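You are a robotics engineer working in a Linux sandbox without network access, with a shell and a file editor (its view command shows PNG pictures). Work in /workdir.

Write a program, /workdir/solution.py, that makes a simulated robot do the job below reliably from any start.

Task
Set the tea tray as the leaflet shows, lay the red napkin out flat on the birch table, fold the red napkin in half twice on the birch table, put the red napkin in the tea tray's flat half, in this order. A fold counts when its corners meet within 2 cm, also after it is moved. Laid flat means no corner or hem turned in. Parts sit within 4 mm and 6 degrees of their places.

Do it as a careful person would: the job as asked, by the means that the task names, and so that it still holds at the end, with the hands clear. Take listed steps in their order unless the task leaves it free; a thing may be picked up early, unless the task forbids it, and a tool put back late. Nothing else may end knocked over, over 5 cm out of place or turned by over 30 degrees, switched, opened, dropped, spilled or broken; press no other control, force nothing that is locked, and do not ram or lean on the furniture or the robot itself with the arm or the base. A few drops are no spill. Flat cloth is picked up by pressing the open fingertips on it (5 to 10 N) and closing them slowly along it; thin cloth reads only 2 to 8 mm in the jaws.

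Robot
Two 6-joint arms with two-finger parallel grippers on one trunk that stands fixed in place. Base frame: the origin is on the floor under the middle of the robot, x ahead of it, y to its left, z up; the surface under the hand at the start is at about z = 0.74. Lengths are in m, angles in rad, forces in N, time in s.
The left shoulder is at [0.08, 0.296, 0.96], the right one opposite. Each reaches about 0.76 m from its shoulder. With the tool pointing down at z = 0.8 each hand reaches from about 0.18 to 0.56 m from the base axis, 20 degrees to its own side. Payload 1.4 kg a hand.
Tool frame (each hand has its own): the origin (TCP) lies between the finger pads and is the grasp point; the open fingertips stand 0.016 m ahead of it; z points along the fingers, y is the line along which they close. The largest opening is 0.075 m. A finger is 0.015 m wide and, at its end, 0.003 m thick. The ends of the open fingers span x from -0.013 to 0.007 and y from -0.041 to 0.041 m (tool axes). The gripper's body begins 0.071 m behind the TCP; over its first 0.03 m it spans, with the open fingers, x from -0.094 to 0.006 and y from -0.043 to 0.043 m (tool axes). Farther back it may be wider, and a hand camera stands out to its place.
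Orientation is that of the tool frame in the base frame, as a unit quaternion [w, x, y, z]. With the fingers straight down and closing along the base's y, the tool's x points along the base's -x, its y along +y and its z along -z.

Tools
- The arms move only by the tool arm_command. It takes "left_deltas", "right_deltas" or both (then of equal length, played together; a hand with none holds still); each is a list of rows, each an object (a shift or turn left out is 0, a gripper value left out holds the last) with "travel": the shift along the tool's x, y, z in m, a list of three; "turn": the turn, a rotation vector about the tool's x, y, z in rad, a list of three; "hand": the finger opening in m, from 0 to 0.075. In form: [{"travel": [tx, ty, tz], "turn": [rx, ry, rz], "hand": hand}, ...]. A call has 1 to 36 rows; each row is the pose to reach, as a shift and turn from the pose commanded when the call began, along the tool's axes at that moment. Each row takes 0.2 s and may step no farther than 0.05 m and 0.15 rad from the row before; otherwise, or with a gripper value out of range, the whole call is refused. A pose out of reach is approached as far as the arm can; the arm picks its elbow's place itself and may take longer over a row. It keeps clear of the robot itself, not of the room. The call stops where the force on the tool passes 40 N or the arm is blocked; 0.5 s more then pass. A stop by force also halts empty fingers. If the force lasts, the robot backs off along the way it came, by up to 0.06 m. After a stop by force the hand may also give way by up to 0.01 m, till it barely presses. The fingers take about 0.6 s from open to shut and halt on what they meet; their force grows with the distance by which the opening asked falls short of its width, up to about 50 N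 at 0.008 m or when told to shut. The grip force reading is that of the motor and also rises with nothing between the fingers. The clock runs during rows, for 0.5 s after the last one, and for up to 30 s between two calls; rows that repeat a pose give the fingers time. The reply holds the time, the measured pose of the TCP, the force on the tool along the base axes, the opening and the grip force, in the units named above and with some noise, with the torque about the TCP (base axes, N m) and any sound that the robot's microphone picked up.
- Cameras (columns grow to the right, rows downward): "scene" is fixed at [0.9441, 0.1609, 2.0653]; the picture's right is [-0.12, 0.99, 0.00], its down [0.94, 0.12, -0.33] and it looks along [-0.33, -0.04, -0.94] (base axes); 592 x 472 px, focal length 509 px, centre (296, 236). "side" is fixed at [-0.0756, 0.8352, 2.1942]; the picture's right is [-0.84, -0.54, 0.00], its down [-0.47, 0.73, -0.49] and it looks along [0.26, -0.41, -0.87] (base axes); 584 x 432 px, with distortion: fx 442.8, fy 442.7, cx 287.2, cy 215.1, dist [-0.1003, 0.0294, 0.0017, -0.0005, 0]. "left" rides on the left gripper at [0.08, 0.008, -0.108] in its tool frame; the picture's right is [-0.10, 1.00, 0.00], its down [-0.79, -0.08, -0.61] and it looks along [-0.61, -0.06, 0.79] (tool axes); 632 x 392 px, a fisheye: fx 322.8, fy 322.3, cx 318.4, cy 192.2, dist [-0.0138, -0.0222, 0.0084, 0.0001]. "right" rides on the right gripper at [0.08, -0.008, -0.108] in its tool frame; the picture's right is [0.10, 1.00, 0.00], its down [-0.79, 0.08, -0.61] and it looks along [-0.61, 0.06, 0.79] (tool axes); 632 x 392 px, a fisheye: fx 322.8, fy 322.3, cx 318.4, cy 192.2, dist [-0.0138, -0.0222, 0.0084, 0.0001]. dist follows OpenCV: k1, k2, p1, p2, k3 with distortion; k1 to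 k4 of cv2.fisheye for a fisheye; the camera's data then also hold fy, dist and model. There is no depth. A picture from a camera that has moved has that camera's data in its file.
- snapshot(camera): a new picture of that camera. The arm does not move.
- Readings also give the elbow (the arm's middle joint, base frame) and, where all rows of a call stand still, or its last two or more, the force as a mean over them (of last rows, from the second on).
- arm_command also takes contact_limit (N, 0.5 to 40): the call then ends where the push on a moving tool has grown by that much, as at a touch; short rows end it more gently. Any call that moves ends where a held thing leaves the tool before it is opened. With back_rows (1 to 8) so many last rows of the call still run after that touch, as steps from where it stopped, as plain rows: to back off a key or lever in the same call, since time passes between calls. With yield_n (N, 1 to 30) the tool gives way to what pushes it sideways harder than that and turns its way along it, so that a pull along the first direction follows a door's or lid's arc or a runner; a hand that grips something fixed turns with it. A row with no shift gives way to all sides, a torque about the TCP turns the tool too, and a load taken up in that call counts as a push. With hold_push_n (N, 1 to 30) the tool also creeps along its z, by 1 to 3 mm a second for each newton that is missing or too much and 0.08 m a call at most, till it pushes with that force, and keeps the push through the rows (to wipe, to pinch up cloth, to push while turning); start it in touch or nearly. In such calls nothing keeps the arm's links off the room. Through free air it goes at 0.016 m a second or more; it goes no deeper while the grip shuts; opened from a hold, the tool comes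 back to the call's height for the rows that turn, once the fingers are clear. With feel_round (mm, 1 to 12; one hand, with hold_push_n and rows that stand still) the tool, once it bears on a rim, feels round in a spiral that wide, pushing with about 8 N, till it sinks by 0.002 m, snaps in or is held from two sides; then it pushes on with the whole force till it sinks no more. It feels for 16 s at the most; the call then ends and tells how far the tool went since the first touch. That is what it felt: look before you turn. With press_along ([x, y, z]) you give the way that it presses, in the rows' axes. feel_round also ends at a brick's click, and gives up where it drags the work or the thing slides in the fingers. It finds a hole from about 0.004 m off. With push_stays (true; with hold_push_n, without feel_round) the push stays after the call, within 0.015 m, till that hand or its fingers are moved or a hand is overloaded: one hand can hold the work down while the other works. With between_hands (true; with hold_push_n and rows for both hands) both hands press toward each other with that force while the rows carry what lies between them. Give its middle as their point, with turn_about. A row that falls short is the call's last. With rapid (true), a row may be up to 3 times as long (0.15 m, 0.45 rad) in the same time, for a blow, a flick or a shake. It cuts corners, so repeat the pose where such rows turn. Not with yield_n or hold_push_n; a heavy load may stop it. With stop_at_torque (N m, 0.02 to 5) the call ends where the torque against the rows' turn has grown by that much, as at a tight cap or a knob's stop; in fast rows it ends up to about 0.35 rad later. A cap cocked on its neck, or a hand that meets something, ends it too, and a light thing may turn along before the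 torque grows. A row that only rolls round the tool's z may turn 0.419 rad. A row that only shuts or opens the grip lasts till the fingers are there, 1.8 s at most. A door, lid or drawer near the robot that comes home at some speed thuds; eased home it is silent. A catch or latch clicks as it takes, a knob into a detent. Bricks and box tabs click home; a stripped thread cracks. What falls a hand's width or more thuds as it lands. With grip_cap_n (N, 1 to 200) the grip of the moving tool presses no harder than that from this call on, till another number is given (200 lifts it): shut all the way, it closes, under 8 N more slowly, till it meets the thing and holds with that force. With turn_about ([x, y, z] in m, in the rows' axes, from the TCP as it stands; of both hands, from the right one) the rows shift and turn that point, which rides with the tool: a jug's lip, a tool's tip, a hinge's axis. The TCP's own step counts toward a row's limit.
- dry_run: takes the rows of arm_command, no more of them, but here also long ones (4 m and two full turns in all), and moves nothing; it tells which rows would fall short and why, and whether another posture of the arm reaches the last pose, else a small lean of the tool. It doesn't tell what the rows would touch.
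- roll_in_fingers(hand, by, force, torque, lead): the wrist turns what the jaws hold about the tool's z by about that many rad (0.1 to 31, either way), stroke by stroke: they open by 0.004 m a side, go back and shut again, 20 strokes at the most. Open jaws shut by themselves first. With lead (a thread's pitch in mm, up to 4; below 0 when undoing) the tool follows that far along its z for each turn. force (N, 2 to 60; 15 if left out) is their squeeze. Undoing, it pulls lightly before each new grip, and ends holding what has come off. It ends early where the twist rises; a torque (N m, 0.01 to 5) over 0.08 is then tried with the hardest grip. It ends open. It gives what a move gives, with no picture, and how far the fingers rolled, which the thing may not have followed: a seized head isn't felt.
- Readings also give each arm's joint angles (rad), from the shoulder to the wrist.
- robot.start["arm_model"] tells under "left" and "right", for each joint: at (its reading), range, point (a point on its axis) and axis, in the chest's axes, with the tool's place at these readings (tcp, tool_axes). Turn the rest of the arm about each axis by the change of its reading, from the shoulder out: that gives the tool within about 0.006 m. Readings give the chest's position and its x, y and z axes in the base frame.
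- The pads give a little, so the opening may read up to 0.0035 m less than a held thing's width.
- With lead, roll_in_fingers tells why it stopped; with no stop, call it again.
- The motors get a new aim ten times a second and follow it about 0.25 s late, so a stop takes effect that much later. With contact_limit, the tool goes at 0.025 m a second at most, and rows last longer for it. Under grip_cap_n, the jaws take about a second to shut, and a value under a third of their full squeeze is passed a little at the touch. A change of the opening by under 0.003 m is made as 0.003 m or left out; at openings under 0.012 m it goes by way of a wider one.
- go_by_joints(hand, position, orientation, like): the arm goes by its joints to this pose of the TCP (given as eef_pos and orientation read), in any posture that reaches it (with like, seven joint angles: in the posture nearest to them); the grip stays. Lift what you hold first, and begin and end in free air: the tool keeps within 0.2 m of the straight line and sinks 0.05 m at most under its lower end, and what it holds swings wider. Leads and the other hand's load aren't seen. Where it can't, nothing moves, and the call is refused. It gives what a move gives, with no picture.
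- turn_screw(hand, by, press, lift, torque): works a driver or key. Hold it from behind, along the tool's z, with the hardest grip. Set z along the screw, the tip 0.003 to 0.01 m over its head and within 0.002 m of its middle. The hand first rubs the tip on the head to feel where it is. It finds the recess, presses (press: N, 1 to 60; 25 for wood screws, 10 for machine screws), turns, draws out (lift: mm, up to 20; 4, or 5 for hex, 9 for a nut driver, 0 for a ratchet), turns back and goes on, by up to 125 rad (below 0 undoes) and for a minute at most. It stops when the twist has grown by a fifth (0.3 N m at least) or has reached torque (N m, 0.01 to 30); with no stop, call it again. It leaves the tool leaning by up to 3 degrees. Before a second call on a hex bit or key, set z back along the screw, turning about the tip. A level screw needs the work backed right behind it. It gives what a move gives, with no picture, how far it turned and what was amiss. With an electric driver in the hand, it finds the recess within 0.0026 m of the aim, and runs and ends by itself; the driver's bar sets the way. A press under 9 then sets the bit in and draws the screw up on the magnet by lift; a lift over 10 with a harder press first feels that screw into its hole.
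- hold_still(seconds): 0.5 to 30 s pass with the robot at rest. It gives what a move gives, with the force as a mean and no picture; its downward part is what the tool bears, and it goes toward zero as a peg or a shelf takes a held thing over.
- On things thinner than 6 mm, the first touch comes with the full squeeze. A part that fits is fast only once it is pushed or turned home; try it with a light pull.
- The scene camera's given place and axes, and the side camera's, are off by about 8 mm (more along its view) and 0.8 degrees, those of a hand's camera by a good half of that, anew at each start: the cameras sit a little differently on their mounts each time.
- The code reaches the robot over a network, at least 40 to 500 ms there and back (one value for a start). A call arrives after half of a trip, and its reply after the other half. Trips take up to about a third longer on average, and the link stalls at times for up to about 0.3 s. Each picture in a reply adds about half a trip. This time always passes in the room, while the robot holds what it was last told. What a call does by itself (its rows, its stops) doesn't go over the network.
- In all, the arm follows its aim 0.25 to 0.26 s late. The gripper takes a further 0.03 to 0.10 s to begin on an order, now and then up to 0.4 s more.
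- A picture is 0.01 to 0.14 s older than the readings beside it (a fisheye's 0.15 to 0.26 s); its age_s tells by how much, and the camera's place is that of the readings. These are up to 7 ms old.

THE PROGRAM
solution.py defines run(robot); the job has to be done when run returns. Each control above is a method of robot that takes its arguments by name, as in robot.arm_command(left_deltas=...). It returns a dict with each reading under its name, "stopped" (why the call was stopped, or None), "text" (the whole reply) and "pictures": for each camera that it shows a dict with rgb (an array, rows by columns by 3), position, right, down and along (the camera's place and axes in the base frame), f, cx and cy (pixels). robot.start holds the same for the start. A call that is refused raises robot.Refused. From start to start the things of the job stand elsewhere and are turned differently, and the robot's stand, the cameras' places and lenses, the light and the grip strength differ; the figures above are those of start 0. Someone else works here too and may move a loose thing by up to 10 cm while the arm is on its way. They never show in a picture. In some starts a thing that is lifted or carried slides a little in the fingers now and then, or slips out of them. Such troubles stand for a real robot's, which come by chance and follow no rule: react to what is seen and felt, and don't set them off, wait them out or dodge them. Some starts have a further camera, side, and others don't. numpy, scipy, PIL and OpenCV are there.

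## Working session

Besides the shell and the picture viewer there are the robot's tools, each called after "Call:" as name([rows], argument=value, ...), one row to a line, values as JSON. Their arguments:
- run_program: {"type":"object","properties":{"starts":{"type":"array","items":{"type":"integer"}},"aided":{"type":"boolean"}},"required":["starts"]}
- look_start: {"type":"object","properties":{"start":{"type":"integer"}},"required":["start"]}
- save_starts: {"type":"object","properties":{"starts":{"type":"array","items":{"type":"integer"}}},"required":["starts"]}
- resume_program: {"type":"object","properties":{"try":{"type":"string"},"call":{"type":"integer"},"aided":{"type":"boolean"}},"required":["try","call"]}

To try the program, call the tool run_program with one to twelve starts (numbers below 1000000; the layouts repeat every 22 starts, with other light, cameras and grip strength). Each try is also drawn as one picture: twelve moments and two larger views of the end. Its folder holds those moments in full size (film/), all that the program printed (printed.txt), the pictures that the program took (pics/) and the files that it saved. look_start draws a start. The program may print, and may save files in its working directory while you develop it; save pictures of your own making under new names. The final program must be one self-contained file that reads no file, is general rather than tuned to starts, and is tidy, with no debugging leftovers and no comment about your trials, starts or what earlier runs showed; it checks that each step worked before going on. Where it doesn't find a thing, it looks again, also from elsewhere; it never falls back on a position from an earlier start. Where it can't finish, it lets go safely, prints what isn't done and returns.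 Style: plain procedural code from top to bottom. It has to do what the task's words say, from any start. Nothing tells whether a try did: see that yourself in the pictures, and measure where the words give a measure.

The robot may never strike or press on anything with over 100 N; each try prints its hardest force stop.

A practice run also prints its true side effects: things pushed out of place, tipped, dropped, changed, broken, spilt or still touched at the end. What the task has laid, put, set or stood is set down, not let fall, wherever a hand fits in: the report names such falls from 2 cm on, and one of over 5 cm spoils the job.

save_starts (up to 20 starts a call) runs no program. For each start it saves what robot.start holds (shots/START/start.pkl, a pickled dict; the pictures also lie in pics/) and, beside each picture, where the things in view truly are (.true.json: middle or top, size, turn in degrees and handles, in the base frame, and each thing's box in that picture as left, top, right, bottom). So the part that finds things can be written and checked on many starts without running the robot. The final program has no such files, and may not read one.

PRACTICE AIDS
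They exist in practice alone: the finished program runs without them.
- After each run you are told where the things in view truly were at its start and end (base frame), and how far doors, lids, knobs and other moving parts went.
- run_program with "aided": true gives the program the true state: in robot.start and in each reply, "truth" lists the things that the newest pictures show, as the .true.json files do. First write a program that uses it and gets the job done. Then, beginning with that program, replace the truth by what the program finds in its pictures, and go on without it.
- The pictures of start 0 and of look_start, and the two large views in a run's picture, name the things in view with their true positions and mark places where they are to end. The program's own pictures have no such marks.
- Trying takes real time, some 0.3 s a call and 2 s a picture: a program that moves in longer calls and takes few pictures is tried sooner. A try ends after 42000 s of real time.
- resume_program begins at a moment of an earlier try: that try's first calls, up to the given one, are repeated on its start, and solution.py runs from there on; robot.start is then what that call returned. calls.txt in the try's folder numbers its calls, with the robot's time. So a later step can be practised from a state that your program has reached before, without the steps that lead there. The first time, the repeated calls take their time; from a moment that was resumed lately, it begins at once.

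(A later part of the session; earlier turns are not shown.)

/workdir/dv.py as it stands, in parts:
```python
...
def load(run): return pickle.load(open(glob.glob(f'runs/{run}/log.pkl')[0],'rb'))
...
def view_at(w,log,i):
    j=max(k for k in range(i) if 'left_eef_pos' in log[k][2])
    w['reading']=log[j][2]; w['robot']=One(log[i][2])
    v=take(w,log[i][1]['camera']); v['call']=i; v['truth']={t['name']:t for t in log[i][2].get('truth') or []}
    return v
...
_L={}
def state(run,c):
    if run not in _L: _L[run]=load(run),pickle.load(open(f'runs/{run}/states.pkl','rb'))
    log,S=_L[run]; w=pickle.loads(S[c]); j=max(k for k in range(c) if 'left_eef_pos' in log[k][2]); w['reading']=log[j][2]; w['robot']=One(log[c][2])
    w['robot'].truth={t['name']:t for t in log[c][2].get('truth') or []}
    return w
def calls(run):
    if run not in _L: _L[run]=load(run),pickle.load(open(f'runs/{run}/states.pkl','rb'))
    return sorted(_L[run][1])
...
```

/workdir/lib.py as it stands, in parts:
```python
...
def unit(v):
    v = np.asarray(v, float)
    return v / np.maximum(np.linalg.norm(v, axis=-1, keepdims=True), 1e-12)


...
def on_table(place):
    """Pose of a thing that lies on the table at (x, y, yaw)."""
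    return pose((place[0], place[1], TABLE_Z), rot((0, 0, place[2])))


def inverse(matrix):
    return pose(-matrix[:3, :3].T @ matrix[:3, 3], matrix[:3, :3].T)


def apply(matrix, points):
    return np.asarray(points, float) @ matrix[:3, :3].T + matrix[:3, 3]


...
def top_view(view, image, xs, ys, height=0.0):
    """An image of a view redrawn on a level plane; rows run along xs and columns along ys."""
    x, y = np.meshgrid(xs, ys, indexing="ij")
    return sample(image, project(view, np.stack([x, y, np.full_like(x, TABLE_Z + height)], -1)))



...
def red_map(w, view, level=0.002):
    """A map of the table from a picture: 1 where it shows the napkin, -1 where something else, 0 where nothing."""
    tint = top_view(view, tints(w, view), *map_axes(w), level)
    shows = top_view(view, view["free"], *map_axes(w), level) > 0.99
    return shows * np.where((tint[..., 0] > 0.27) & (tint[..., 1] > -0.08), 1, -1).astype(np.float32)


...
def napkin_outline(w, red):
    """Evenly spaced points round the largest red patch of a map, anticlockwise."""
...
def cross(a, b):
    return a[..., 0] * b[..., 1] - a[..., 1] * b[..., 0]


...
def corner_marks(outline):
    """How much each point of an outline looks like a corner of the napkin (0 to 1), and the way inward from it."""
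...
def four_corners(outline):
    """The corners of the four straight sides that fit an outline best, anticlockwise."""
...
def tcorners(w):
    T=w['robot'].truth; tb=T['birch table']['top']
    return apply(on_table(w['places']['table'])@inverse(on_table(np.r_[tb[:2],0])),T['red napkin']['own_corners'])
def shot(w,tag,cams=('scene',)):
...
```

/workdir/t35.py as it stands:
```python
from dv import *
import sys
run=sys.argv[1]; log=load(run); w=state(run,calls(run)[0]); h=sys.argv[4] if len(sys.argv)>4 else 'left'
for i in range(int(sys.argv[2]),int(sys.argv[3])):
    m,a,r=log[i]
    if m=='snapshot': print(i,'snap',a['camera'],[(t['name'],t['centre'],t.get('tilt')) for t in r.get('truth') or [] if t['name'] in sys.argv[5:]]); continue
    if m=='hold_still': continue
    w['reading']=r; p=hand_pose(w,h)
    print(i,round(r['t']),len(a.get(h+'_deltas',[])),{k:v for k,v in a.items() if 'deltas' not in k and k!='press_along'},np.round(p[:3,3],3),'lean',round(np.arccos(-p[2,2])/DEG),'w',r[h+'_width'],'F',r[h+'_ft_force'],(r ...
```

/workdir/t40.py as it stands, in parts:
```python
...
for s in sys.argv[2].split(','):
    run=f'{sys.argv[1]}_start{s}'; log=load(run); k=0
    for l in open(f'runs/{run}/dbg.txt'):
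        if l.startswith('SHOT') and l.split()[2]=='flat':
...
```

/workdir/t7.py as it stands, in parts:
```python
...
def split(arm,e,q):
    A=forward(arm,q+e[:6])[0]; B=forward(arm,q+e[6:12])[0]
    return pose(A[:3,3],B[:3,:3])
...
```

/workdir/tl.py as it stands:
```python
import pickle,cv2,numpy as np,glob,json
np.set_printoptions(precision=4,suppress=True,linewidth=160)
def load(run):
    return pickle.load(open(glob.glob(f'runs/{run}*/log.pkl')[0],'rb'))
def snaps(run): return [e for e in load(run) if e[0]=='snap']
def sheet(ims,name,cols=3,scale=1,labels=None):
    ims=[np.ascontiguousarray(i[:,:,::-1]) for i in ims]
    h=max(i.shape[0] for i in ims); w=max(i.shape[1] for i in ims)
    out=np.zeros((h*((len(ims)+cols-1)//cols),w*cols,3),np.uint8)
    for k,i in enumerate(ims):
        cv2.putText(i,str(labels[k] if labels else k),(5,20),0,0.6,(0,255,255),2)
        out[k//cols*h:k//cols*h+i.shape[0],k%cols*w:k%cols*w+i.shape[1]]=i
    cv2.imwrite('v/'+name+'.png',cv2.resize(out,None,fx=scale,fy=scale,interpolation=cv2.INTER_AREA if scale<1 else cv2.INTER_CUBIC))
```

View /workdir/v/a.png

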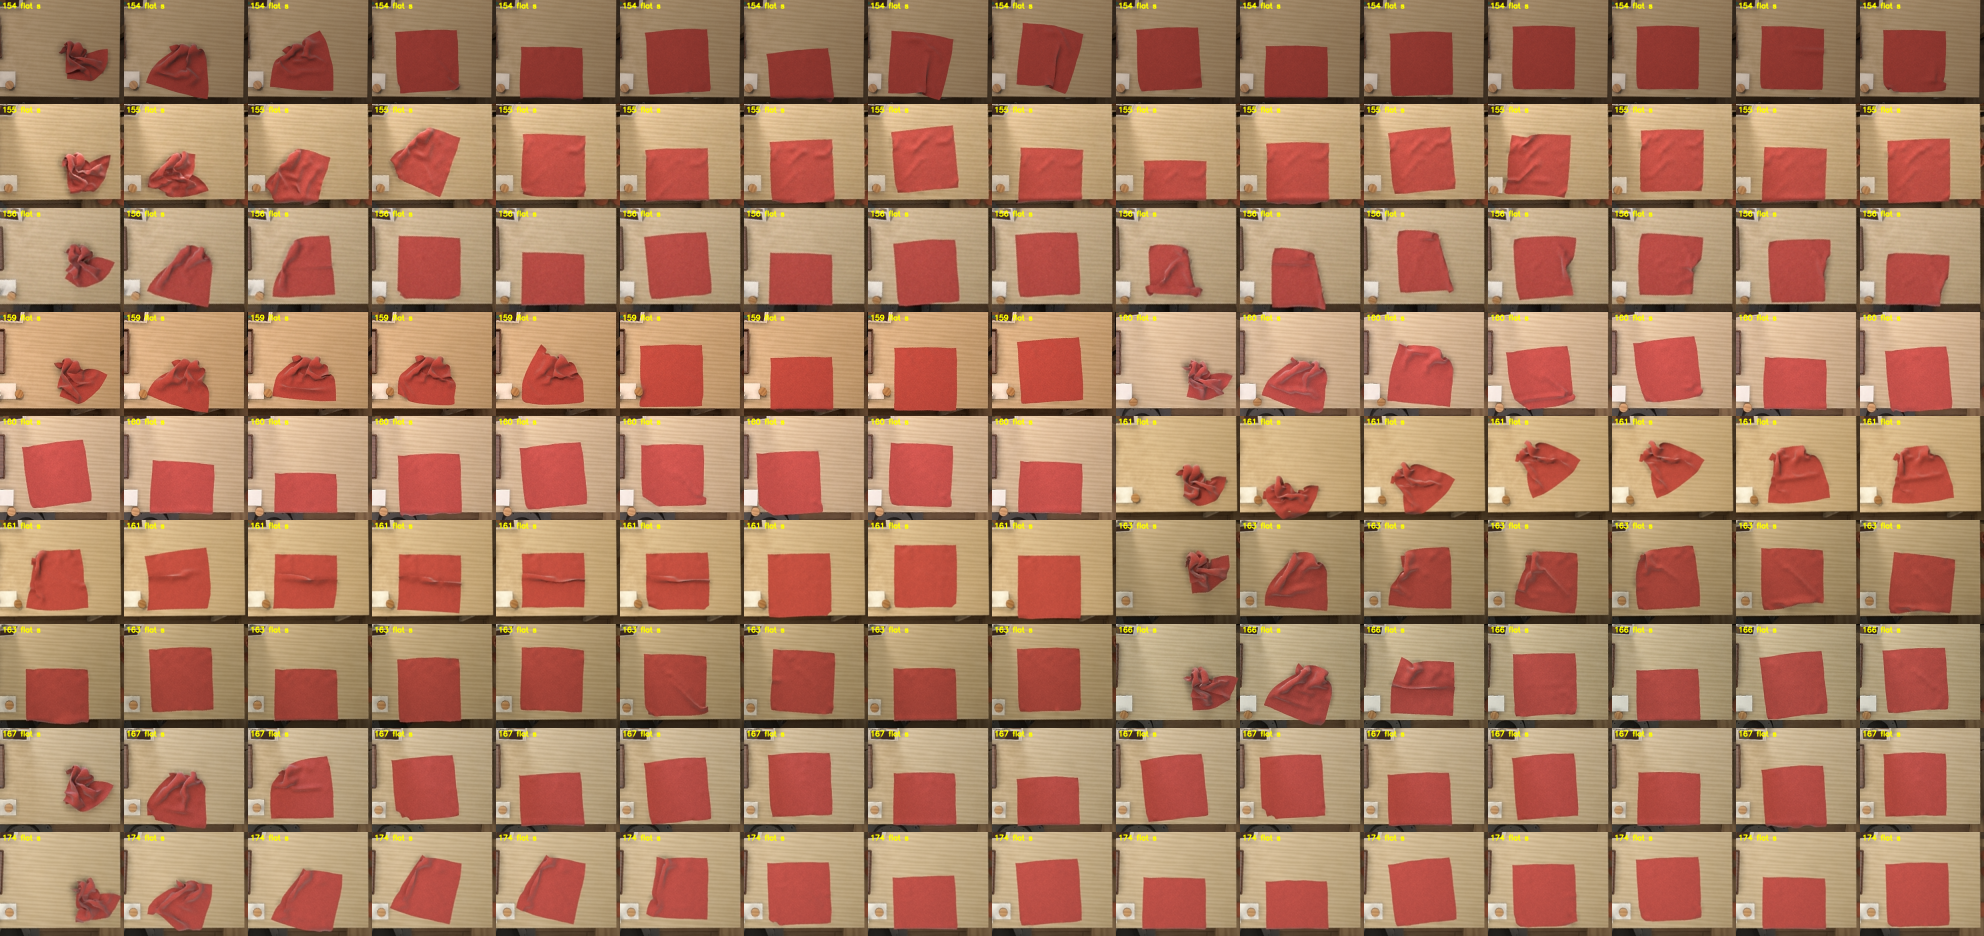

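```bash
cd /workdir && cat > t42.py <<'EOF'
# t42.py RUN start:index,... : enlarged top views with true corners and fitted quad
from dv import *
import sys
ims=[];L=[]
def top(w,v,T,res=.0008):
    tb=w['places']['table']; xs=tb[0]+np.arange(-.02,-.42,-res); ys=tb[1]+np.arange(-.08,-.5,-res)
    im=np.clip(top_view(v,v['rgb'],xs,ys,.002),0,255).astype(np.uint8).copy()
    P=lambda p:(int((ys[0]-p[1])/res),int((xs[0]-p[0])/res))
    c=apply(on_table(tb)@inverse(on_table(np.r_[T['birch table']['top'][:2],0])),T['red napkin']['own_corners'])
    for i,p in enumerate(c):
        cv2.circle(im,P(p),2,(0,255,255),-1); cv2.putText(im,str(i),np.add(P(p),(8,8)).tolist(),0,.5,(0,255,255),1)
    q=four_corners(napkin_outline(w,red_map(w,v)))
    for p in q: cv2.circle(im,P(p),2,(255,255,0),-1)
    return im
for item in sys.argv[2].split(','):
    s,idx=item.split(':'); run=f'{sys.argv[1]}_start{s}'; log=load(run); k=0
    for l in open(f'runs/{run}/dbg.txt'):
        if l.startswith('SHOT') and l.split()[2]=='flat':
            if k==int(idx):
                c=int(l.split()[1]); w=state(run,c); v=view_at(w,log,c); T={t['name']:t for t in log[c][2]['truth']}
                ims.append(top(w,v,T)); L.append(f'{s} {k}')
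            k+=1
sheet(ims,'a',3,1,L)
EOF
python3 t42.py 048 154:5,156:5,160:7,163:8,167:6,155:7; cat dv.py | head -50
```

```text
import pickle,cv2,numpy as np,glob,json
from lib import *
from tl import sheet
np.set_printoptions(precision=4,suppress=True,linewidth=170)
def load(run): return pickle.load(open(glob.glob(f'runs/{run}/log.pkl')[0],'rb'))
def world(run,tag):
    return pickle.load(open(f'runs/{run}/w_{tag}.pkl','rb'))
class One:
    def __init__(s,r): s.r=r; s.log=[]
    def snapshot(s,camera): return s.r
def view_at(w,log,i):
    j=max(k for k in range(i) if 'left_eef_pos' in log[k][2])
    w['reading']=log[j][2]; w['robot']=One(log[i][2])
    v=take(w,log[i][1]['camera']); v['call']=i; v['truth']={t['name']:t for t in log[i][2].get('truth') or []}
    return v
def views(w,log,names=None):
    return [view_at(w,log,i) for i,e in enumerate(log) if e[0]=='snapshot' and (names is None or e[1]['camera'] in names)]
def draw(view,outline,good=None,scale=2,camera=None,im=None,color=None):
    if im is None: im=cv2.resize(np.clip(view['rgb'],0,255).astype(np.uint8),None,fx=scale,fy=scale,interpolation=cv2.INTER_CUBIC)
    px=project(view,outline[:,:3],camera)
    for k,p in enumerate(px):
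        if abs(p).max()<3000:
            c=color or ((0,255,0) if good is None or good[k] else (255,0,255))
            cv2.circle(im,tuple(np.round(((p+.5)*scale-.5)*16).astype(int)),16,c,-1,cv2.LINE_AA,4)
    return im
def alltruth(log):
    T={}
    for e in log:
        for t in e[2].get('truth') or []: T.setdefault(t['name'],t)
    return T
import io,contextlib
def quiet(f,*a,**k):
    o=io.StringIO()
    with contextlib.redirect_stdout(o): r=f(*a,**k)
    return r,o.getvalue()
_L={}
def state(run,c):
    if run not in _L: _L[run]=load(run),pickle.load(open(f'runs/{run}/states.pkl','rb'))
    log,S=_L[run]; w=pickle.loads(S[c]); j=max(k for k in range(c) if 'left_eef_pos' in log[k][2]); w['reading']=log[j][2]; w['robot']=One(log[c][2])
    w['robot'].truth={t['name']:t for t in log[c][2].get('truth') or []}
    return w
def calls(run):
    if run not in _L: _L[run]=load(run),pickle.load(open(f'runs/{run}/states.pkl','rb'))
    return sorted(_L[run][1])
def overlay(w,v,name,frame=None,size=200,scale=2):
    f=w['parts'][name] if frame is None else frame
    o=part_outline(name,f,v['pose'][:3,3]); o=o[~hidden(o[:,:3],v['pose'][:3,3],drums_of({name:f}))]
    vv=dict(v,rgb=255*(v['rgb']/255)**.7); im=draw(vv,o,scale=scale,color=(255,0,255))
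    c=project(v,apply(f,UP*height(name)/2))
    return cv2.getRectSubPix(im,(int(size*scale),int(size*scale)),tuple(float(a) for a in c*scale))
```

View /workdir/v/a.png

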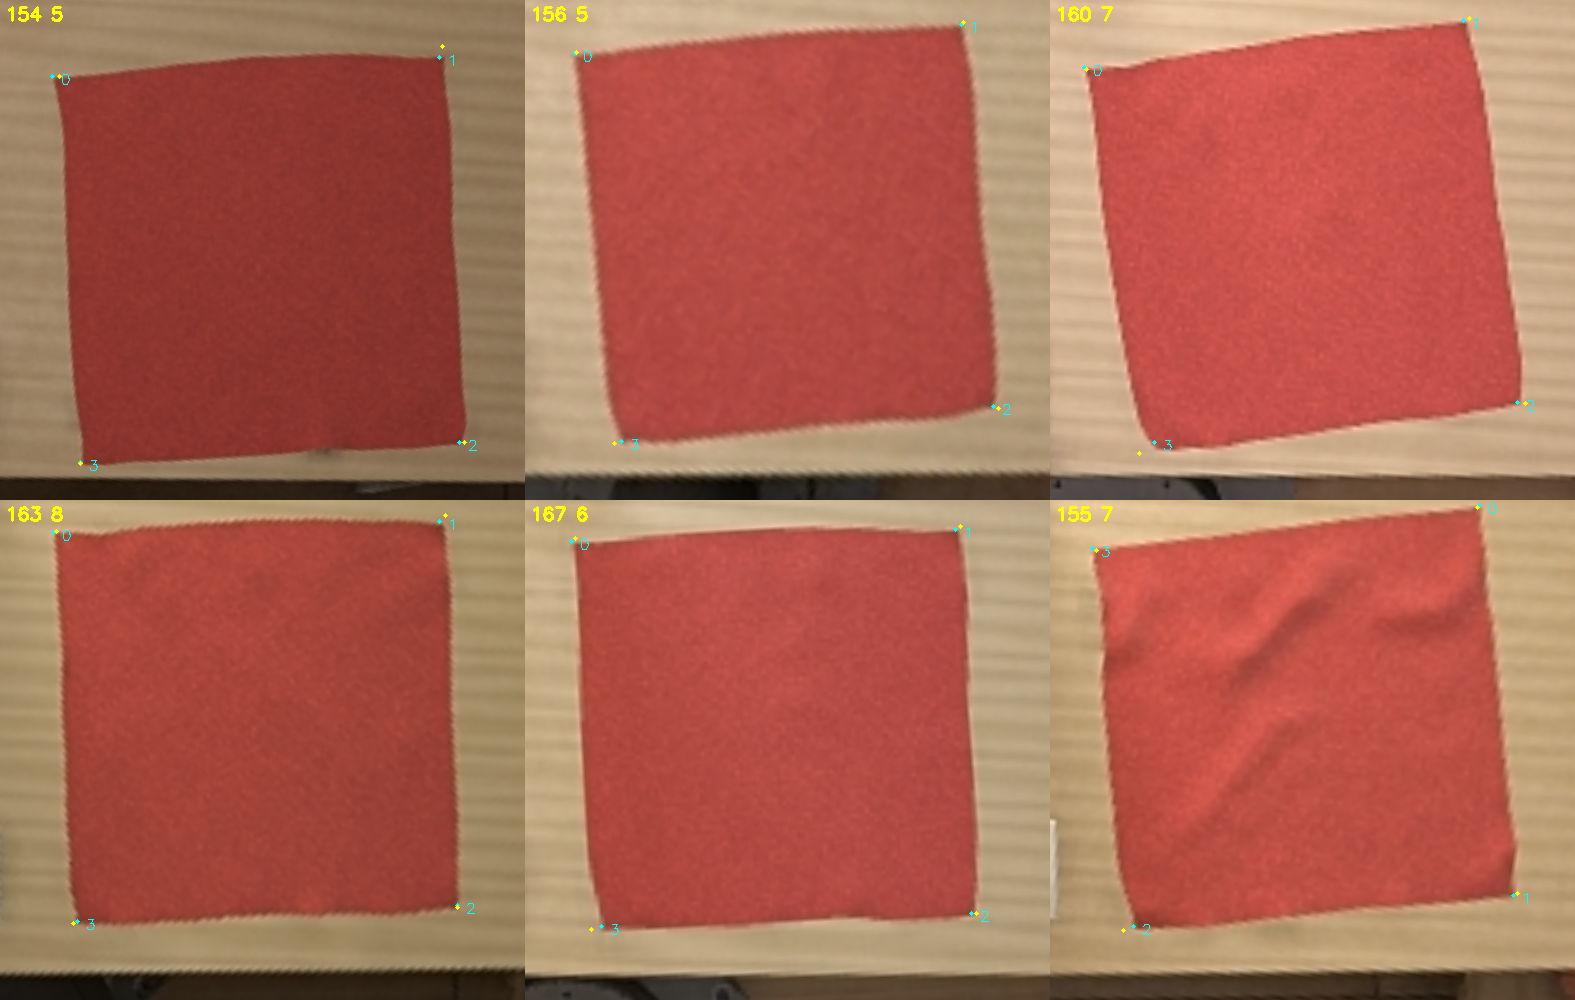

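```bash
cd /workdir && cat > t43.py <<'EOF'
# collect outlines + truth of all 'flat' shots
from dv import *
import dv,sys
D=[]
for d in sorted(sum([glob.glob(f'runs/{x}_start*') for x in sys.argv[1].split(',')],[])):
    run=d[5:]
    try: calls(run)
    except Exception: continue
    log=dv._L[run][0]; k=-1
    for l in open(d+'/dbg.txt'):
        if l.startswith('SHOT') and l.split()[2]=='flat':
            k+=1
            try:
                c=int(l.split()[1]); w=state(run,c); v=view_at(w,log,c); T=v['truth']
                tb=w['places']['table']; cc=apply(on_table(tb)@inverse(on_table(np.r_[T['birch table']['top'][:2],0])),T['red napkin']['own_corners'])
                D.append(dict(run=run,k=k,o=napkin_outline(w,red_map(w,v)),c=cc,open=T['red napkin']['lies_open'],top=T['red napkin']['top_z']-.74,tb=tb))
            except Exception as e: pass
    dv._L.clear()
pickle.dump(D,open(sys.argv[2],'wb')); print(len(D))
EOF
python3 t43.py 041,048 flats.pkl
cat > t44.py <<'EOF'
from lib import *
import pickle
D=[d for d in pickle.load(open('flats.pkl','rb')) if d['open']>=.95 and d['c'][:,2].min()>.735]
rows=[]
for d in D:
    o=d['o']; q=four_corners(o); m=corner_marks(o)[0]
    for j,p in enumerate(q):
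        near=np.linalg.norm(o-p,axis=1); i=near.argmin(); t=np.linalg.norm(d['c'][:,:2]-p,axis=1).argmin(); c=d['c'][t]
        ins=-cv2.pointPolygonTest(np.float32(o*1000),tuple(map(float,c[:2]*1000)),True)
        mk=np.roll(m,6-i)[:13].max()
        r=np.roll(o,-i,0); A,B=r[10:35],r[-35:-10]
        def line(P): return P.mean(0),unit(P[-1]-P[0])
        (a,u),(b,v)=line(A),line(B); x=a+u*cross(b-a,v)/cross(u,v)
        rows.append((round(float(np.linalg.norm(c[:2]-o[i])*1000)),round(ins),round((c[2]-.74)*1000),round(near[i]*1000),round(np.linalg.norm(o-x,axis=1).min()*1000),round(float(mk),2),d['run'][-3:],d['k'],int(t)))
rows.sort()
print('dist inside z | global local mark')
good=[r for r in rows if r[0]<=6]; print(len(good),'good: global',np.percentile([r[3] for r in good],[50,90,99,100]),'local',np.percentile([r[4] for r in good],[50,90,99,100]),'mark',np.percentile([r[5] for r in good],[0,1,10,50]))
for r in rows:
    if r[0]>6 or r[4]>7 or r[5]<.45: print(r)
EOF
python3 t44.py
```

```text
277
dist inside z | global local mark
314 good: global [ 5.   10.   23.87 36.  ] local [ 3.    7.   10.87 18.  ] mark [0.03 0.06 0.33 0.82]
(2, 0, 11, 14, 8, 0.14, '160', 7, 3)
(2, 0, 11, 14, 10, 0.11, '160', 11, 3)
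(2, 1, 1, 9, 6, 0.42, '154', 6, 2)
(2, 1, 1, 9, 7, 0.38, '154', 7, 2)
(2, 2, 1, 8, 6, 0.41, '154', 10, 2)
(2, 2, 1, 10, 6, 0.38, '167', 3, 2)
(2, 2, 6, 7, 6, 0.36, '174', 8, 3)
(2, 2, 6, 8, 6, 0.4, '174', 11, 3)
(3, -1, 11, 21, 10, 0.03, '174', 13, 3)
(3, 0, 1, 20, 5, 0.14, '154', 12, 3)
(3, 0, 1, 20, 5, 0.14, '154', 13, 3)
(3, 2, 1, 5, 8, 0.37, '167', 5, 2)
(3, 2, 1, 7, 6, 0.42, '160', 7, 2)
(3, 2, 1, 8, 7, 0.34, '166', 3, 3)
(3, 2, 5, 9, 6, 0.35, '163', 15, 3)
(3, 3, 1, 7, 7, 0.44, '174', 11, 2)
(3, 3, 1, 8, 8, 0.36, '174', 15, 2)
(3, 3, 1, 9, 5, 0.44, '174', 6, 2)
(3, 3, 1, 22, 11, 0.06, '163', 12, 3)
(3, 3, 4, 9, 5, 0.29, '163', 13, 3)
(3, 3, 7, 9, 7, 0.33, '154', 14, 3)
(3, 3, 7, 10, 6, 0.28, '154', 11, 3)
(3, 3, 7, 10, 7, 0.33, '154', 12, 3)
(4, -2, 11, 14, 11, 0.06, '174', 15, 3)
(4, 1, 9, 24, 4, 0.11, '160', 4, 3)
(4, 2, 1, 8, 7, 0.43, '160', 11, 2)
(4, 2, 1, 9, 9, 0.21, '166', 5, 2)
(4, 3, 1, 7, 7, 0.36, '166', 5, 3)
(4, 3, 1, 7, 7, 0.41, '166', 6, 3)
(4, 3, 1, 11, 10, 0.23, '163', 13, 2)
(4, 3, 5, 36, 4, 0.05, '167', 3, 3)
(4, 3, 7, 10, 7, 0.34, '154', 13, 3)
(4, 4, 1, 6, 6, 0.37, '163', 11, 3)
(4, 4, 1, 6, 6, 0.43, '156', 7, 2)
(4, 4, 1, 7, 6, 0.37, '156', 8, 2)
(4, 4, 1, 7, 7, 0.32, '163', 15, 2)
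(4, 4, 1, 9, 9, 0.22, '156', 5, 2)
(4, 4, 1, 12, 7, 0.31, '174', 13, 2)
(4, 4, 6, 9, 6, 0.43, '155', 13, 2)
(4, 4, 8, 10, 5, 0.4, '163', 8, 1)
(4, 4, 8, 12, 5, 0.37, '163', 10, 1)
(5, -1, 11, 23, 9, 0.03, '174', 12, 3)
(5, -1, 14, 19, 9, 0.06, '160', 14, 3)
(5, 1, 1, 11, 7, 0.29, '160', 6, 2)
(5, 2, 1, 8, 9, 0.39, '154', 15, 2)
(5, 2, 1, 9, 11, 0.27, '166', 2, 2)
(5, 2, 1, 10, 10, 0.2, '166', 4, 2)
(5, 3, 1, 4, 8, 0.49, '160', 14, 2)
(5, 3, 1, 10, 9, 0.21, '166', 9, 2)
(5, 3, 1, 10, 10, 0.22, '166', 3, 2)
(5, 4, 4, 32, 1, 0.14, '167', 10, 3)
(5, 4, 8, 9, 4, 0.38, '163', 12, 1)
(5, 5, 1, 9, 8, 0.24, '156', 8, 3)
(5, 5, 1, 11, 6, 0.4, '155', 11, 2)
(5, 5, 1, 13, 6, 0.4, '155', 7, 2)
(6, -6, 1, 18, 18, 0.06, '161', 13, 2)
(6, 1, 1, 9, 9, 0.28, '166', 3, 2)
(6, 3, 1, 9, 10, 0.21, '166', 10, 2)
(6, 3, 1, 27, 5, 0.11, '154', 15, 3)
(6, 5, 1, 10, 8, 0.22, '156', 5, 3)
(6, 5, 8, 9, 7, 0.32, '163', 13, 1)
(7, -5, 21, 5, 2, 0.95, '155', 7, 2)
(7, -5, 21, 6, 2, 0.91, '155', 8, 2)
(7, -4, 1, 10, 3, 0.64, '156', 7, 3)
(7, 3, 8, 2, 11, 0.76, '159', 5, 3)
(7, 5, 1, 2, 1, 1.0, '154', 11, 0)
(7, 5, 1, 3, 1, 0.99, '154', 5, 0)
(7, 5, 1, 3, 1, 0.99, '154', 13, 0)
(7, 6, 1, 2, 0, 0.98, '154', 14, 0)
(7, 6, 1, 5, 2, 0.98, '167', 10, 0)
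(7, 6, 1, 5, 3, 0.86, '155', 4, 3)
(7, 6, 1, 5, 4, 0.8, '155', 13, 3)
(7, 6, 1, 6, 1, 0.98, '167', 6, 0)
(7, 6, 1, 6, 2, 0.87, '156', 5, 0)
(7, 6, 1, 20, 6, 0.16, '155', 4, 2)
(7, 6, 1, 23, 16, 0.01, '156', 3, 3)
(7, 7, 1, 2, 1, 0.98, '158', 4, 0)
(7, 7, 1, 2, 2, 0.99, '161', 13, 0)
(7, 7, 1, 3, 3, 0.88, '161', 15, 0)
(7, 7, 1, 4, 1, 0.97, '167', 3, 0)
(7, 7, 1, 4, 2, 0.89, '156', 3, 0)
(7, 7, 1, 4, 4, 0.85, '161', 14, 0)
(8, -6, 21, 6, 2, 0.93, '155', 10, 2)
(8, -5, 21, 4, 1, 0.98, '155', 5, 2)
(8, -5, 21, 5, 1, 0.97, '155', 6, 2)
(8, -5, 21, 5, 1, 0.98, '155', 9, 2)
(8, 2, 1, 5, 10, 0.35, '160', 13, 2)
(8, 2, 7, 15, 8, 0.28, '154', 9, 3)
(8, 7, 1, 7, 1, 0.97, '167', 9, 0)
(8, 7, 1, 7, 2, 0.92, '156', 8, 0)
(8, 8, 1, 5, 3, 0.87, '156', 7, 0)
(9, -9, 1, 19, 18, 0.05, '154', 10, 3)
(9, -8, 1, 19, 17, 0.06, '166', 4, 3)
(9, -8, 1, 20, 19, 0.07, '166', 5, 3)
(9, -6, 1, 15, 14, 0.06, '161', 14, 2)
(9, -5, 1, 43, 11, 0.0, '160', 13, 3)
(9, 4, -1, 12, 0, 0.64, '160', 6, 3)
(9, 4, 1, 17, 2, 0.47, '162', 5, 3)
(10, -5, 30, 13, 12, 0.08, '154', 3, 2)
(11, -11, 1, 20, 9, 0.1, '156', 3, 2)
(11, -8, 1, 19, 14, 0.07, '154', 8, 3)
(11, 3, 1, 22, 4, 0.1, '174', 6, 3)
(11, 11, 1, 11, 11, 0.28, '158', 6, 3)
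(12, -9, 1, 17, 14, 0.12, '169', 12, 3)
(12, -9, 1, 17, 15, 0.12, '169', 10, 3)
(12, -9, 1, 18, 15, 0.12, '169', 11, 3)
(12, -9, 1, 25, 16, 0.06, '166', 9, 3)
(12, -8, 1, 19, 14, 0.1, '154', 9, 3)
(12, -8, 1, 20, 14, 0.07, '154', 6, 3)
(12, -1, 1, 14, 10, 0.13, '160', 4, 2)
(13, -12, 1, 19, 4, 0.39, '174', 12, 2)
(13, -9, 1, 17, 14, 0.12, '169', 8, 3)
(13, -9, 1, 17, 14, 0.12, '169', 9, 3)
(13, -8, 1, 17, 11, 0.11, '169', 6, 3)
(13, -8, 1, 20, 15, 0.09, '154', 7, 3)
(13, -8, 1, 22, 12, 0.05, '169', 3, 3)
(14, -9, 1, 17, 14, 0.14, '169', 7, 3)
(14, -9, 1, 18, 13, 0.09, '169', 5, 3)
(14, -8, 1, 19, 13, 0.09, '169', 4, 3)
(14, 2, 1, 4, 5, 0.79, '155', 10, 0)
(15, -12, 1, 27, 5, 0.07, '166', 10, 3)
(15, -8, 1, 21, 10, 0.06, '166', 3, 3)
(15, -7, 1, 23, 11, 0.04, '154', 5, 3)
(15, 2, 1, 3, 4, 0.79, '155', 9, 0)
(15, 2, 1, 4, 6, 0.85, '155', 7, 0)
(16, 2, 1, 3, 4, 0.94, '155', 8, 0)
(17, -8, 1, 26, 6, 0.06, '169', 2, 3)
(17, 1, 1, 2, 4, 0.91, '155', 5, 0)
(17, 2, 1, 2, 3, 0.96, '155', 6, 0)
(17, 4, 1, 8, 10, 0.36, '163', 12, 2)
(22, -22, 1, 32, 16, 0.0, '166', 2, 3)
```

```bash
cd /workdir && cat > t45.py <<'EOF'
# when did things move? t45.py RUN
from dv import *
import sys
for d in sorted(glob.glob(f'runs/{sys.argv[1]}_start*')):
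    run=d[5:]; log=load(run); last={}; out=[]
    ev=[(int(l.split()[1]),l.split()[2]) for l in open(d+'/dbg.txt') if l.startswith('SHOT')]
    fl=[l.split()[1] for l in open(d+'/dbg.txt') if l.startswith('FLAT')]; fc=[c for c,t in ev if t=='flat']
    for i,e in enumerate(log):
        for t in e[2].get('truth') or []:
            if 'board' in t['name'] or t['name']=='tea tray' or 'leaflet' in t['name']:
                p=np.array(t.get('centre') or t.get('top'))[:2]
                if t['name'] in last and np.linalg.norm(p-last[t['name']][0])>.0025:
                    k=sum(c<i for c in fc); out.append((t['name'][-5:],last[t['name']][1],i,fl[k] if k<len(fl) else '-',np.round((p-last[t['name']][0])*1000).astype(int).tolist()))
                last[t['name']]=(p,i)
    print(run,out)
EOF
python3 t45.py 048; grep -n "BOARD\b\|^TRAY\|INSERT_EDGE\|^PLATE\|^TABLE" src/*.py | head -20; grep -n "def clearance" -A22 src/d_parts.py; grep -n "def park" -A16 src/c_room.py
```

```text
048_start154 [('board', 97, 98, "['lay']", [-4, 9])]
048_start155 [('board', 262, 263, "['lay']", [-4, 10])]
048_start156 [('board', 96, 97, "['lay']", [-2, 3]), ('board', 99, 100, "['lay']", [-2, 5])]
048_start159 []
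048_start160 [('board', 98, 99, "['lay']", [-4, 10])]
048_start161 []
048_start163 [('board', 136, 137, "['lay']", [-1, 4]), ('board', 272, 273, "['lay']", [-7, 15])]
048_start166 []
048_start167 [('board', 93, 94, "['lay']", [-6, 12])]
048_start174 [('board', 94, 95, "['miss']", [2, -17]), ('board', 95, 96, "['miss']", [-1, 6])]
src/a_base.py:14:TABLE_Z = 0.74
src/c_room.py:4:TABLE = np.array([0.4, 0.6])             # half sizes
src/c_room.py:5:BOARD = np.array([0.039, 0.2495])
src/c_room.py:6:TRAY = np.array([0.1094, 0.1854])
src/c_room.py:8:TRAY_FLOOR, TRAY_INSERT, TRAY_RIM = 0.005, 0.0143, 0.021
src/c_room.py:9:TRAY_INSIDE = np.array([0.104, 0.1798])
src/c_room.py:10:INSERT_EDGE = 0.0266                       # the flat half lies to the right of this line
src/c_room.py:32:        return box_outline(BOARD, BOARD_TOP, eye, (0.3, 0.0, -1.0), (36, 8), 0.008)
src/c_room.py:34:    edges.append(edge((-0.09, INSERT_EDGE, TRAY_INSERT), (0.09, INSERT_EDGE, TRAY_INSERT), (0, 1, 0), BRIGHTER))
src/d_parts.py:70:    beyond = np.abs(local) - BOARD
src/d_parts.py:77:    level = np.where(np.all(np.abs(tray) < TRAY, 1), np.where(tray[:, 1] > INSERT_EDGE, TRAY_INSERT, TRAY_FLOOR),
src/d_parts.py:310:PLATE = (0.178, 0.8, 0.895)                # the robot's own plate: front, underside, top
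src/d_parts.py:334:            np.maximum(np.max(np.abs(board[..., :2]) - BOARD, -1), board[..., 2] - BOARD_TOP),
src/d_parts.py:488:    spots = apply(on_table(w["places"]["board"]), grid((0.01, 0.01), (BOARD[1] - 0.03, 0.02), (0, 1)) + UP * BOARD_TOP)
src/g_lay.py:31:    things = [np.max(np.abs(tray) - TRAY, -1), np.max(np.abs(board) - BOARD, -1), np.max((0, -0.18) - table, -1)]
src/h_fold.py:97:        middle = apply(on_table(tray), (-nearer, (INSERT_EDGE - TRAY_INSIDE[1]) / 2, 0))[:2]
330:def clearance(w, points, but=()):
331-    """How far a set of points, or each of many sets, keeps from the table and from what stands on it."""
332-    tray, board = (apply(inverse(on_table(w["places"][name])), points) for name in ("tray", "board"))
333-    gaps = [tray[..., 2],
334-            np.maximum(np.max(np.abs(board[..., :2]) - BOARD, -1), board[..., 2] - BOARD_TOP),
335-            np.maximum(np.max(np.abs(tray[..., :2]) - TRAY, -1), tray[..., 2] - TRAY_RIM)]
336-    for name, frame in w["parts"].items():
337-        if name not in but:
338-            x, y, z = np.moveaxis(apply(inverse(frame), points), -1, 0)
339-            gaps.append(np.maximum(np.hypot(x, y) - widest(name)[0], z - height(name)))
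340-    return np.min(gaps, (0, -1))
341-
342-
343-def plate_clearance(points):
344-    x, _, z = np.moveaxis(points, -1, 0)
345-    return np.max([x - PLATE[0], PLATE[1] - z, z - PLATE[2]], 0).min(-1) - 0.005
346-
347-
348-def facing(frame, azimuth):
349-    """A round part's pose, turned about its own axis so that its x axis points toward `azimuth`."""
350-    side = unit(np.cross(frame[:3, 2], (np.cos(azimuth), np.sin(azimuth), 0)))
351-    return pose(frame[:3, 3], np.c_[np.cross(side, frame[:3, 2]), side, frame[:3, 2]])
352-
197:def park(w, hands=HANDS):
198-    """Take hands up and out to their own sides."""
199-    rests = {hand: pose((0.22, side * 0.46, 1.0), tool(side * 45 * DEG, 0)) for hand, side in zip(HANDS, (1, -1))}
200-    return go_high(w, {hand: rests[hand] for hand in hands}, OPEN, 0.92)
201-
202-
203-def calibration_poses(w):
204-    board, tray, table = (w["places"][name] for name in ("board", "tray", "table"))
205-    near, right = table[0] - TABLE[0], table[1] - TABLE[1]
206-    looks = {"left": [(board[0] - 0.065, board[1] + 0.17, 0.96, 15, -10), (board[0] - 0.065, board[1], 0.97, 0, -10),
207-                      (board[0] - 0.065, board[1] - 0.19, 0.96, -15, -10), (near + 0.15, board[1] - 0.25, 0.92, -60, 15),
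208-                      (tray[0] - 0.08, tray[1] - 0.06, 0.9, 30, 10), (tray[0] - 0.02, tray[1] + 0.12, 0.88, 15, 30),
209-                      (tray[0] - 0.08, tray[1] + 0.22, 0.92, -35, 10)],
210-             "right": [(near + 0.1, board[1] - 0.35, 0.95, 60, 0), (near + 0.2, board[1] - 0.36, 0.89, 70, 25),
211-                       (near + 0.1, board[1] - 0.42, 0.92, 15, -10), (near + 0.04, right + 0.16, 0.95, -40, -15),
212-                       (near + 0.2, right + 0.25, 0.9, 80, 15), (near + 0.03, right + 0.25, 0.98, 30, -10)]}
213-    return {hand: [reachable_look(w, hand, look[:3], look[3] * DEG, look[4] * DEG) for look in looks[hand]]
```

```bash
cd /workdir && python3 t35.py 048_start154 84 104 left 2>&1 | cut -c1-200; python3 - <<'EOF'
from dv import *
run='048_start154'; w=state(run,calls(run)[0]); print(w['places'])
log=load(run)
for i in (97,98): print(i,log[i][0],[(t['name'],t.get('centre'),t.get('top')) for t in log[i][2].get('truth') or [] if 'board' in t['name']])
EOF
sed -n '/^FLAT ..comb/,/^FLAT ..lay/p' runs/048_start154/dbg.txt | head -20 | cut -c1-220; sed -n 1,66p src/d_parts.py | grep -n "^PARTS\|^    \"" | cut -c1-220
```

```text
84 196 4 {} [0.584 0.018 1.036] lean 48 w 0.0016 F [10.1, -5.5, 3.7] 
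85 197 4 {} [0.584 0.026 1.035] lean 48 w 0.0016 F [11.5, -4.6, 4.2] 
86 199 4 {} [0.585 0.032 1.034] lean 47 w 0.0016 F [11.3, -4.9, 3.8] 
87 201 4 {} [0.586 0.038 1.034] lean 47 w 0.0016 F [11.5, -4.8, 4.3] 
88 202 4 {} [0.586 0.045 1.034] lean 48 w 0.0016 F [11.6, -4.6, 4.3] 
89 204 4 {} [0.585 0.05  1.034] lean 48 w 0.0016 F [12.4, -5.4, 2.7] 
90 206 4 {} [0.586 0.053 1.037] lean 49 w 0.0016 F [11.2, -7.2, 3.2] 
91 snap left []
92 snap right []
93 212 20 {} [0.311 0.039 0.77 ] lean 4 w 0.0016 F [4.6, -5.2, -2.3] 
95 216 12 {'hold_push_n': 4, 'grip_cap_n': 200} [0.299 0.059 0.758] lean 7 w 0.0547 F [3.6, -5.1, 7.8] 
96 220 0 {'hold_push_n': 4, 'grip_cap_n': 200} [0.299 0.059 0.758] lean 7 w 0.0547 F [4.9, -5.0, 8.7] 
97 221 2 {} [0.299 0.059 0.758] lean 7 w 0.0547 F [5.3, -5.7, 7.6] 
98 223 6 {} [0.281 0.078 0.8  ] lean 2 w 0.0553 F [0.4, -1.7, -3.6] 
101 230 16 {} [0.226 0.464 1.   ] lean 0 w 0.075 F [-0.3, -0.6, -3.0] 
102 snap scene []
103 snap scene []
{'table': array([ 0.6314,  0.1662, -0.0092]), 'board': array([ 0.3173,  0.3397, -0.0095]), 'tray': array([0.5193, 0.3477, 0.0583])}
97 arm_command [('drying board', [0.314, 0.342, 0.744], None)]
98 arm_command [('drying board', [0.31, 0.351, 0.744], None)]
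FLAT ['comb'] 0.701 [325. 227. 203. 363.] [30. 20.  0. 22.] 21 lacks [  5.   5.  64. 130.]
  hem 0.87 [[0.05, -0.11], [0.03, -0.43]] 1.86 {'l': [(38, 0), (45, 0)], 'r': [(-46, 10), (-45, 10)]}
  hem 0.84 [[0.03, -0.43], [0.33, -0.36]] -inf None
  hem 0.08 [[0.23, -0.18], [0.05, -0.11]] 1.4 {'r': [(-216, 20), (-45, 20)], 'l': [(53, 0), (60, 0)]}
  hem 0.06 [[0.33, -0.36], [0.23, -0.18]] 1.41 {'r': [(73, 20), (-45, 20)], 'l': [(-36, 20), (45, 10)]}
  look 72 [ 0.68 23.    0.74 75.  ] [-0.5 -1.7 -1.4  1.   8.9  3.4 -0.1  0.1 -0.1  0.   0. ]
  look 73 [ 0.    0.    0.77 10.  ] [-3.7 -2.8 -2.4  4.1 -6.5 -0.5  0.   0.   0.   0.   0. ]
  cloth shift {'left': (array([-0., -4.]), 0.99), 'right': (array([-0., -2.]), 1.0)}
  pinch right 0.0018 [1.1 7.7 2. ]
  pinch left 0.0018 [ 5.6 -8.2 -0.1]
  taut 6 [301. 287. 210.]
SHOT 91 hang t 206 open 0.16 top 319 sides [295, 297, 284, 236] diag [418, 363] z [38, 24, 319, 269] w [16, 18]
SHOT 103 flat t 230 open 0.96 top 30 sides [307, 279, 291, 308] diag [415, 422] z [1, 7, 30, 1] w [750, 749]
CHECKPOINT flat3 call 103 t 229.6
FLAT ['lay'] 0.964 [306. 303. 308. 306.] [13. 13.  8.  2.] 13 lacks [17. 14.  3. 14.]
10:PARTS = {
11:    "mint tea tin": {"drums": [(0.0244, 0.0005, 0.06)], "grip": (0.0244, 0.028), "tint": GREEN},
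12:    "sugar pot": {"drums": [(0.021, 0.0015, 0.044)], "bore": 0.018, "grip": (0.021, 0.02), "tint": WHITE},
13:    "sugar pot lid": {"drums": [(0.0165, 0.0015, 0.008), (0.0215, 0.008, 0.018)], "grip": (0.0215, 0.008),
15:    "tea cup": {"drums": [(0.028, 0.002, 0.072)], "bore": 0.025, "grip": (0.028, 0.036), "tint": TEAL},
16:    "tea infuser": {"drums": [(0.0235, 0.0015, 0.042), (0.029, 0.042, 0.054)], "bore": 0.022, "grip": (0.029, 0.042),
18:    "cup lid": {"drums": [(0.0212, 0.0015, 0.007), (0.029, 0.007, 0.0115), (0.009, 0.019, 0.03)], "grip": (0.009, 0.019),
29:    """Radius and top of a part's widest drum."""
35:    """A part's rims and sides, for the part at pose `frame`; some of them lie behind the part itself."""
56:    """The tray's insert, as far as it hides what stands in its recesses."""
61:    """The same points of a thing, for each of many poses of it."""
66:    """The poses in which a part can rest with its foot over these spots: upright, or leaning off the board."""
```

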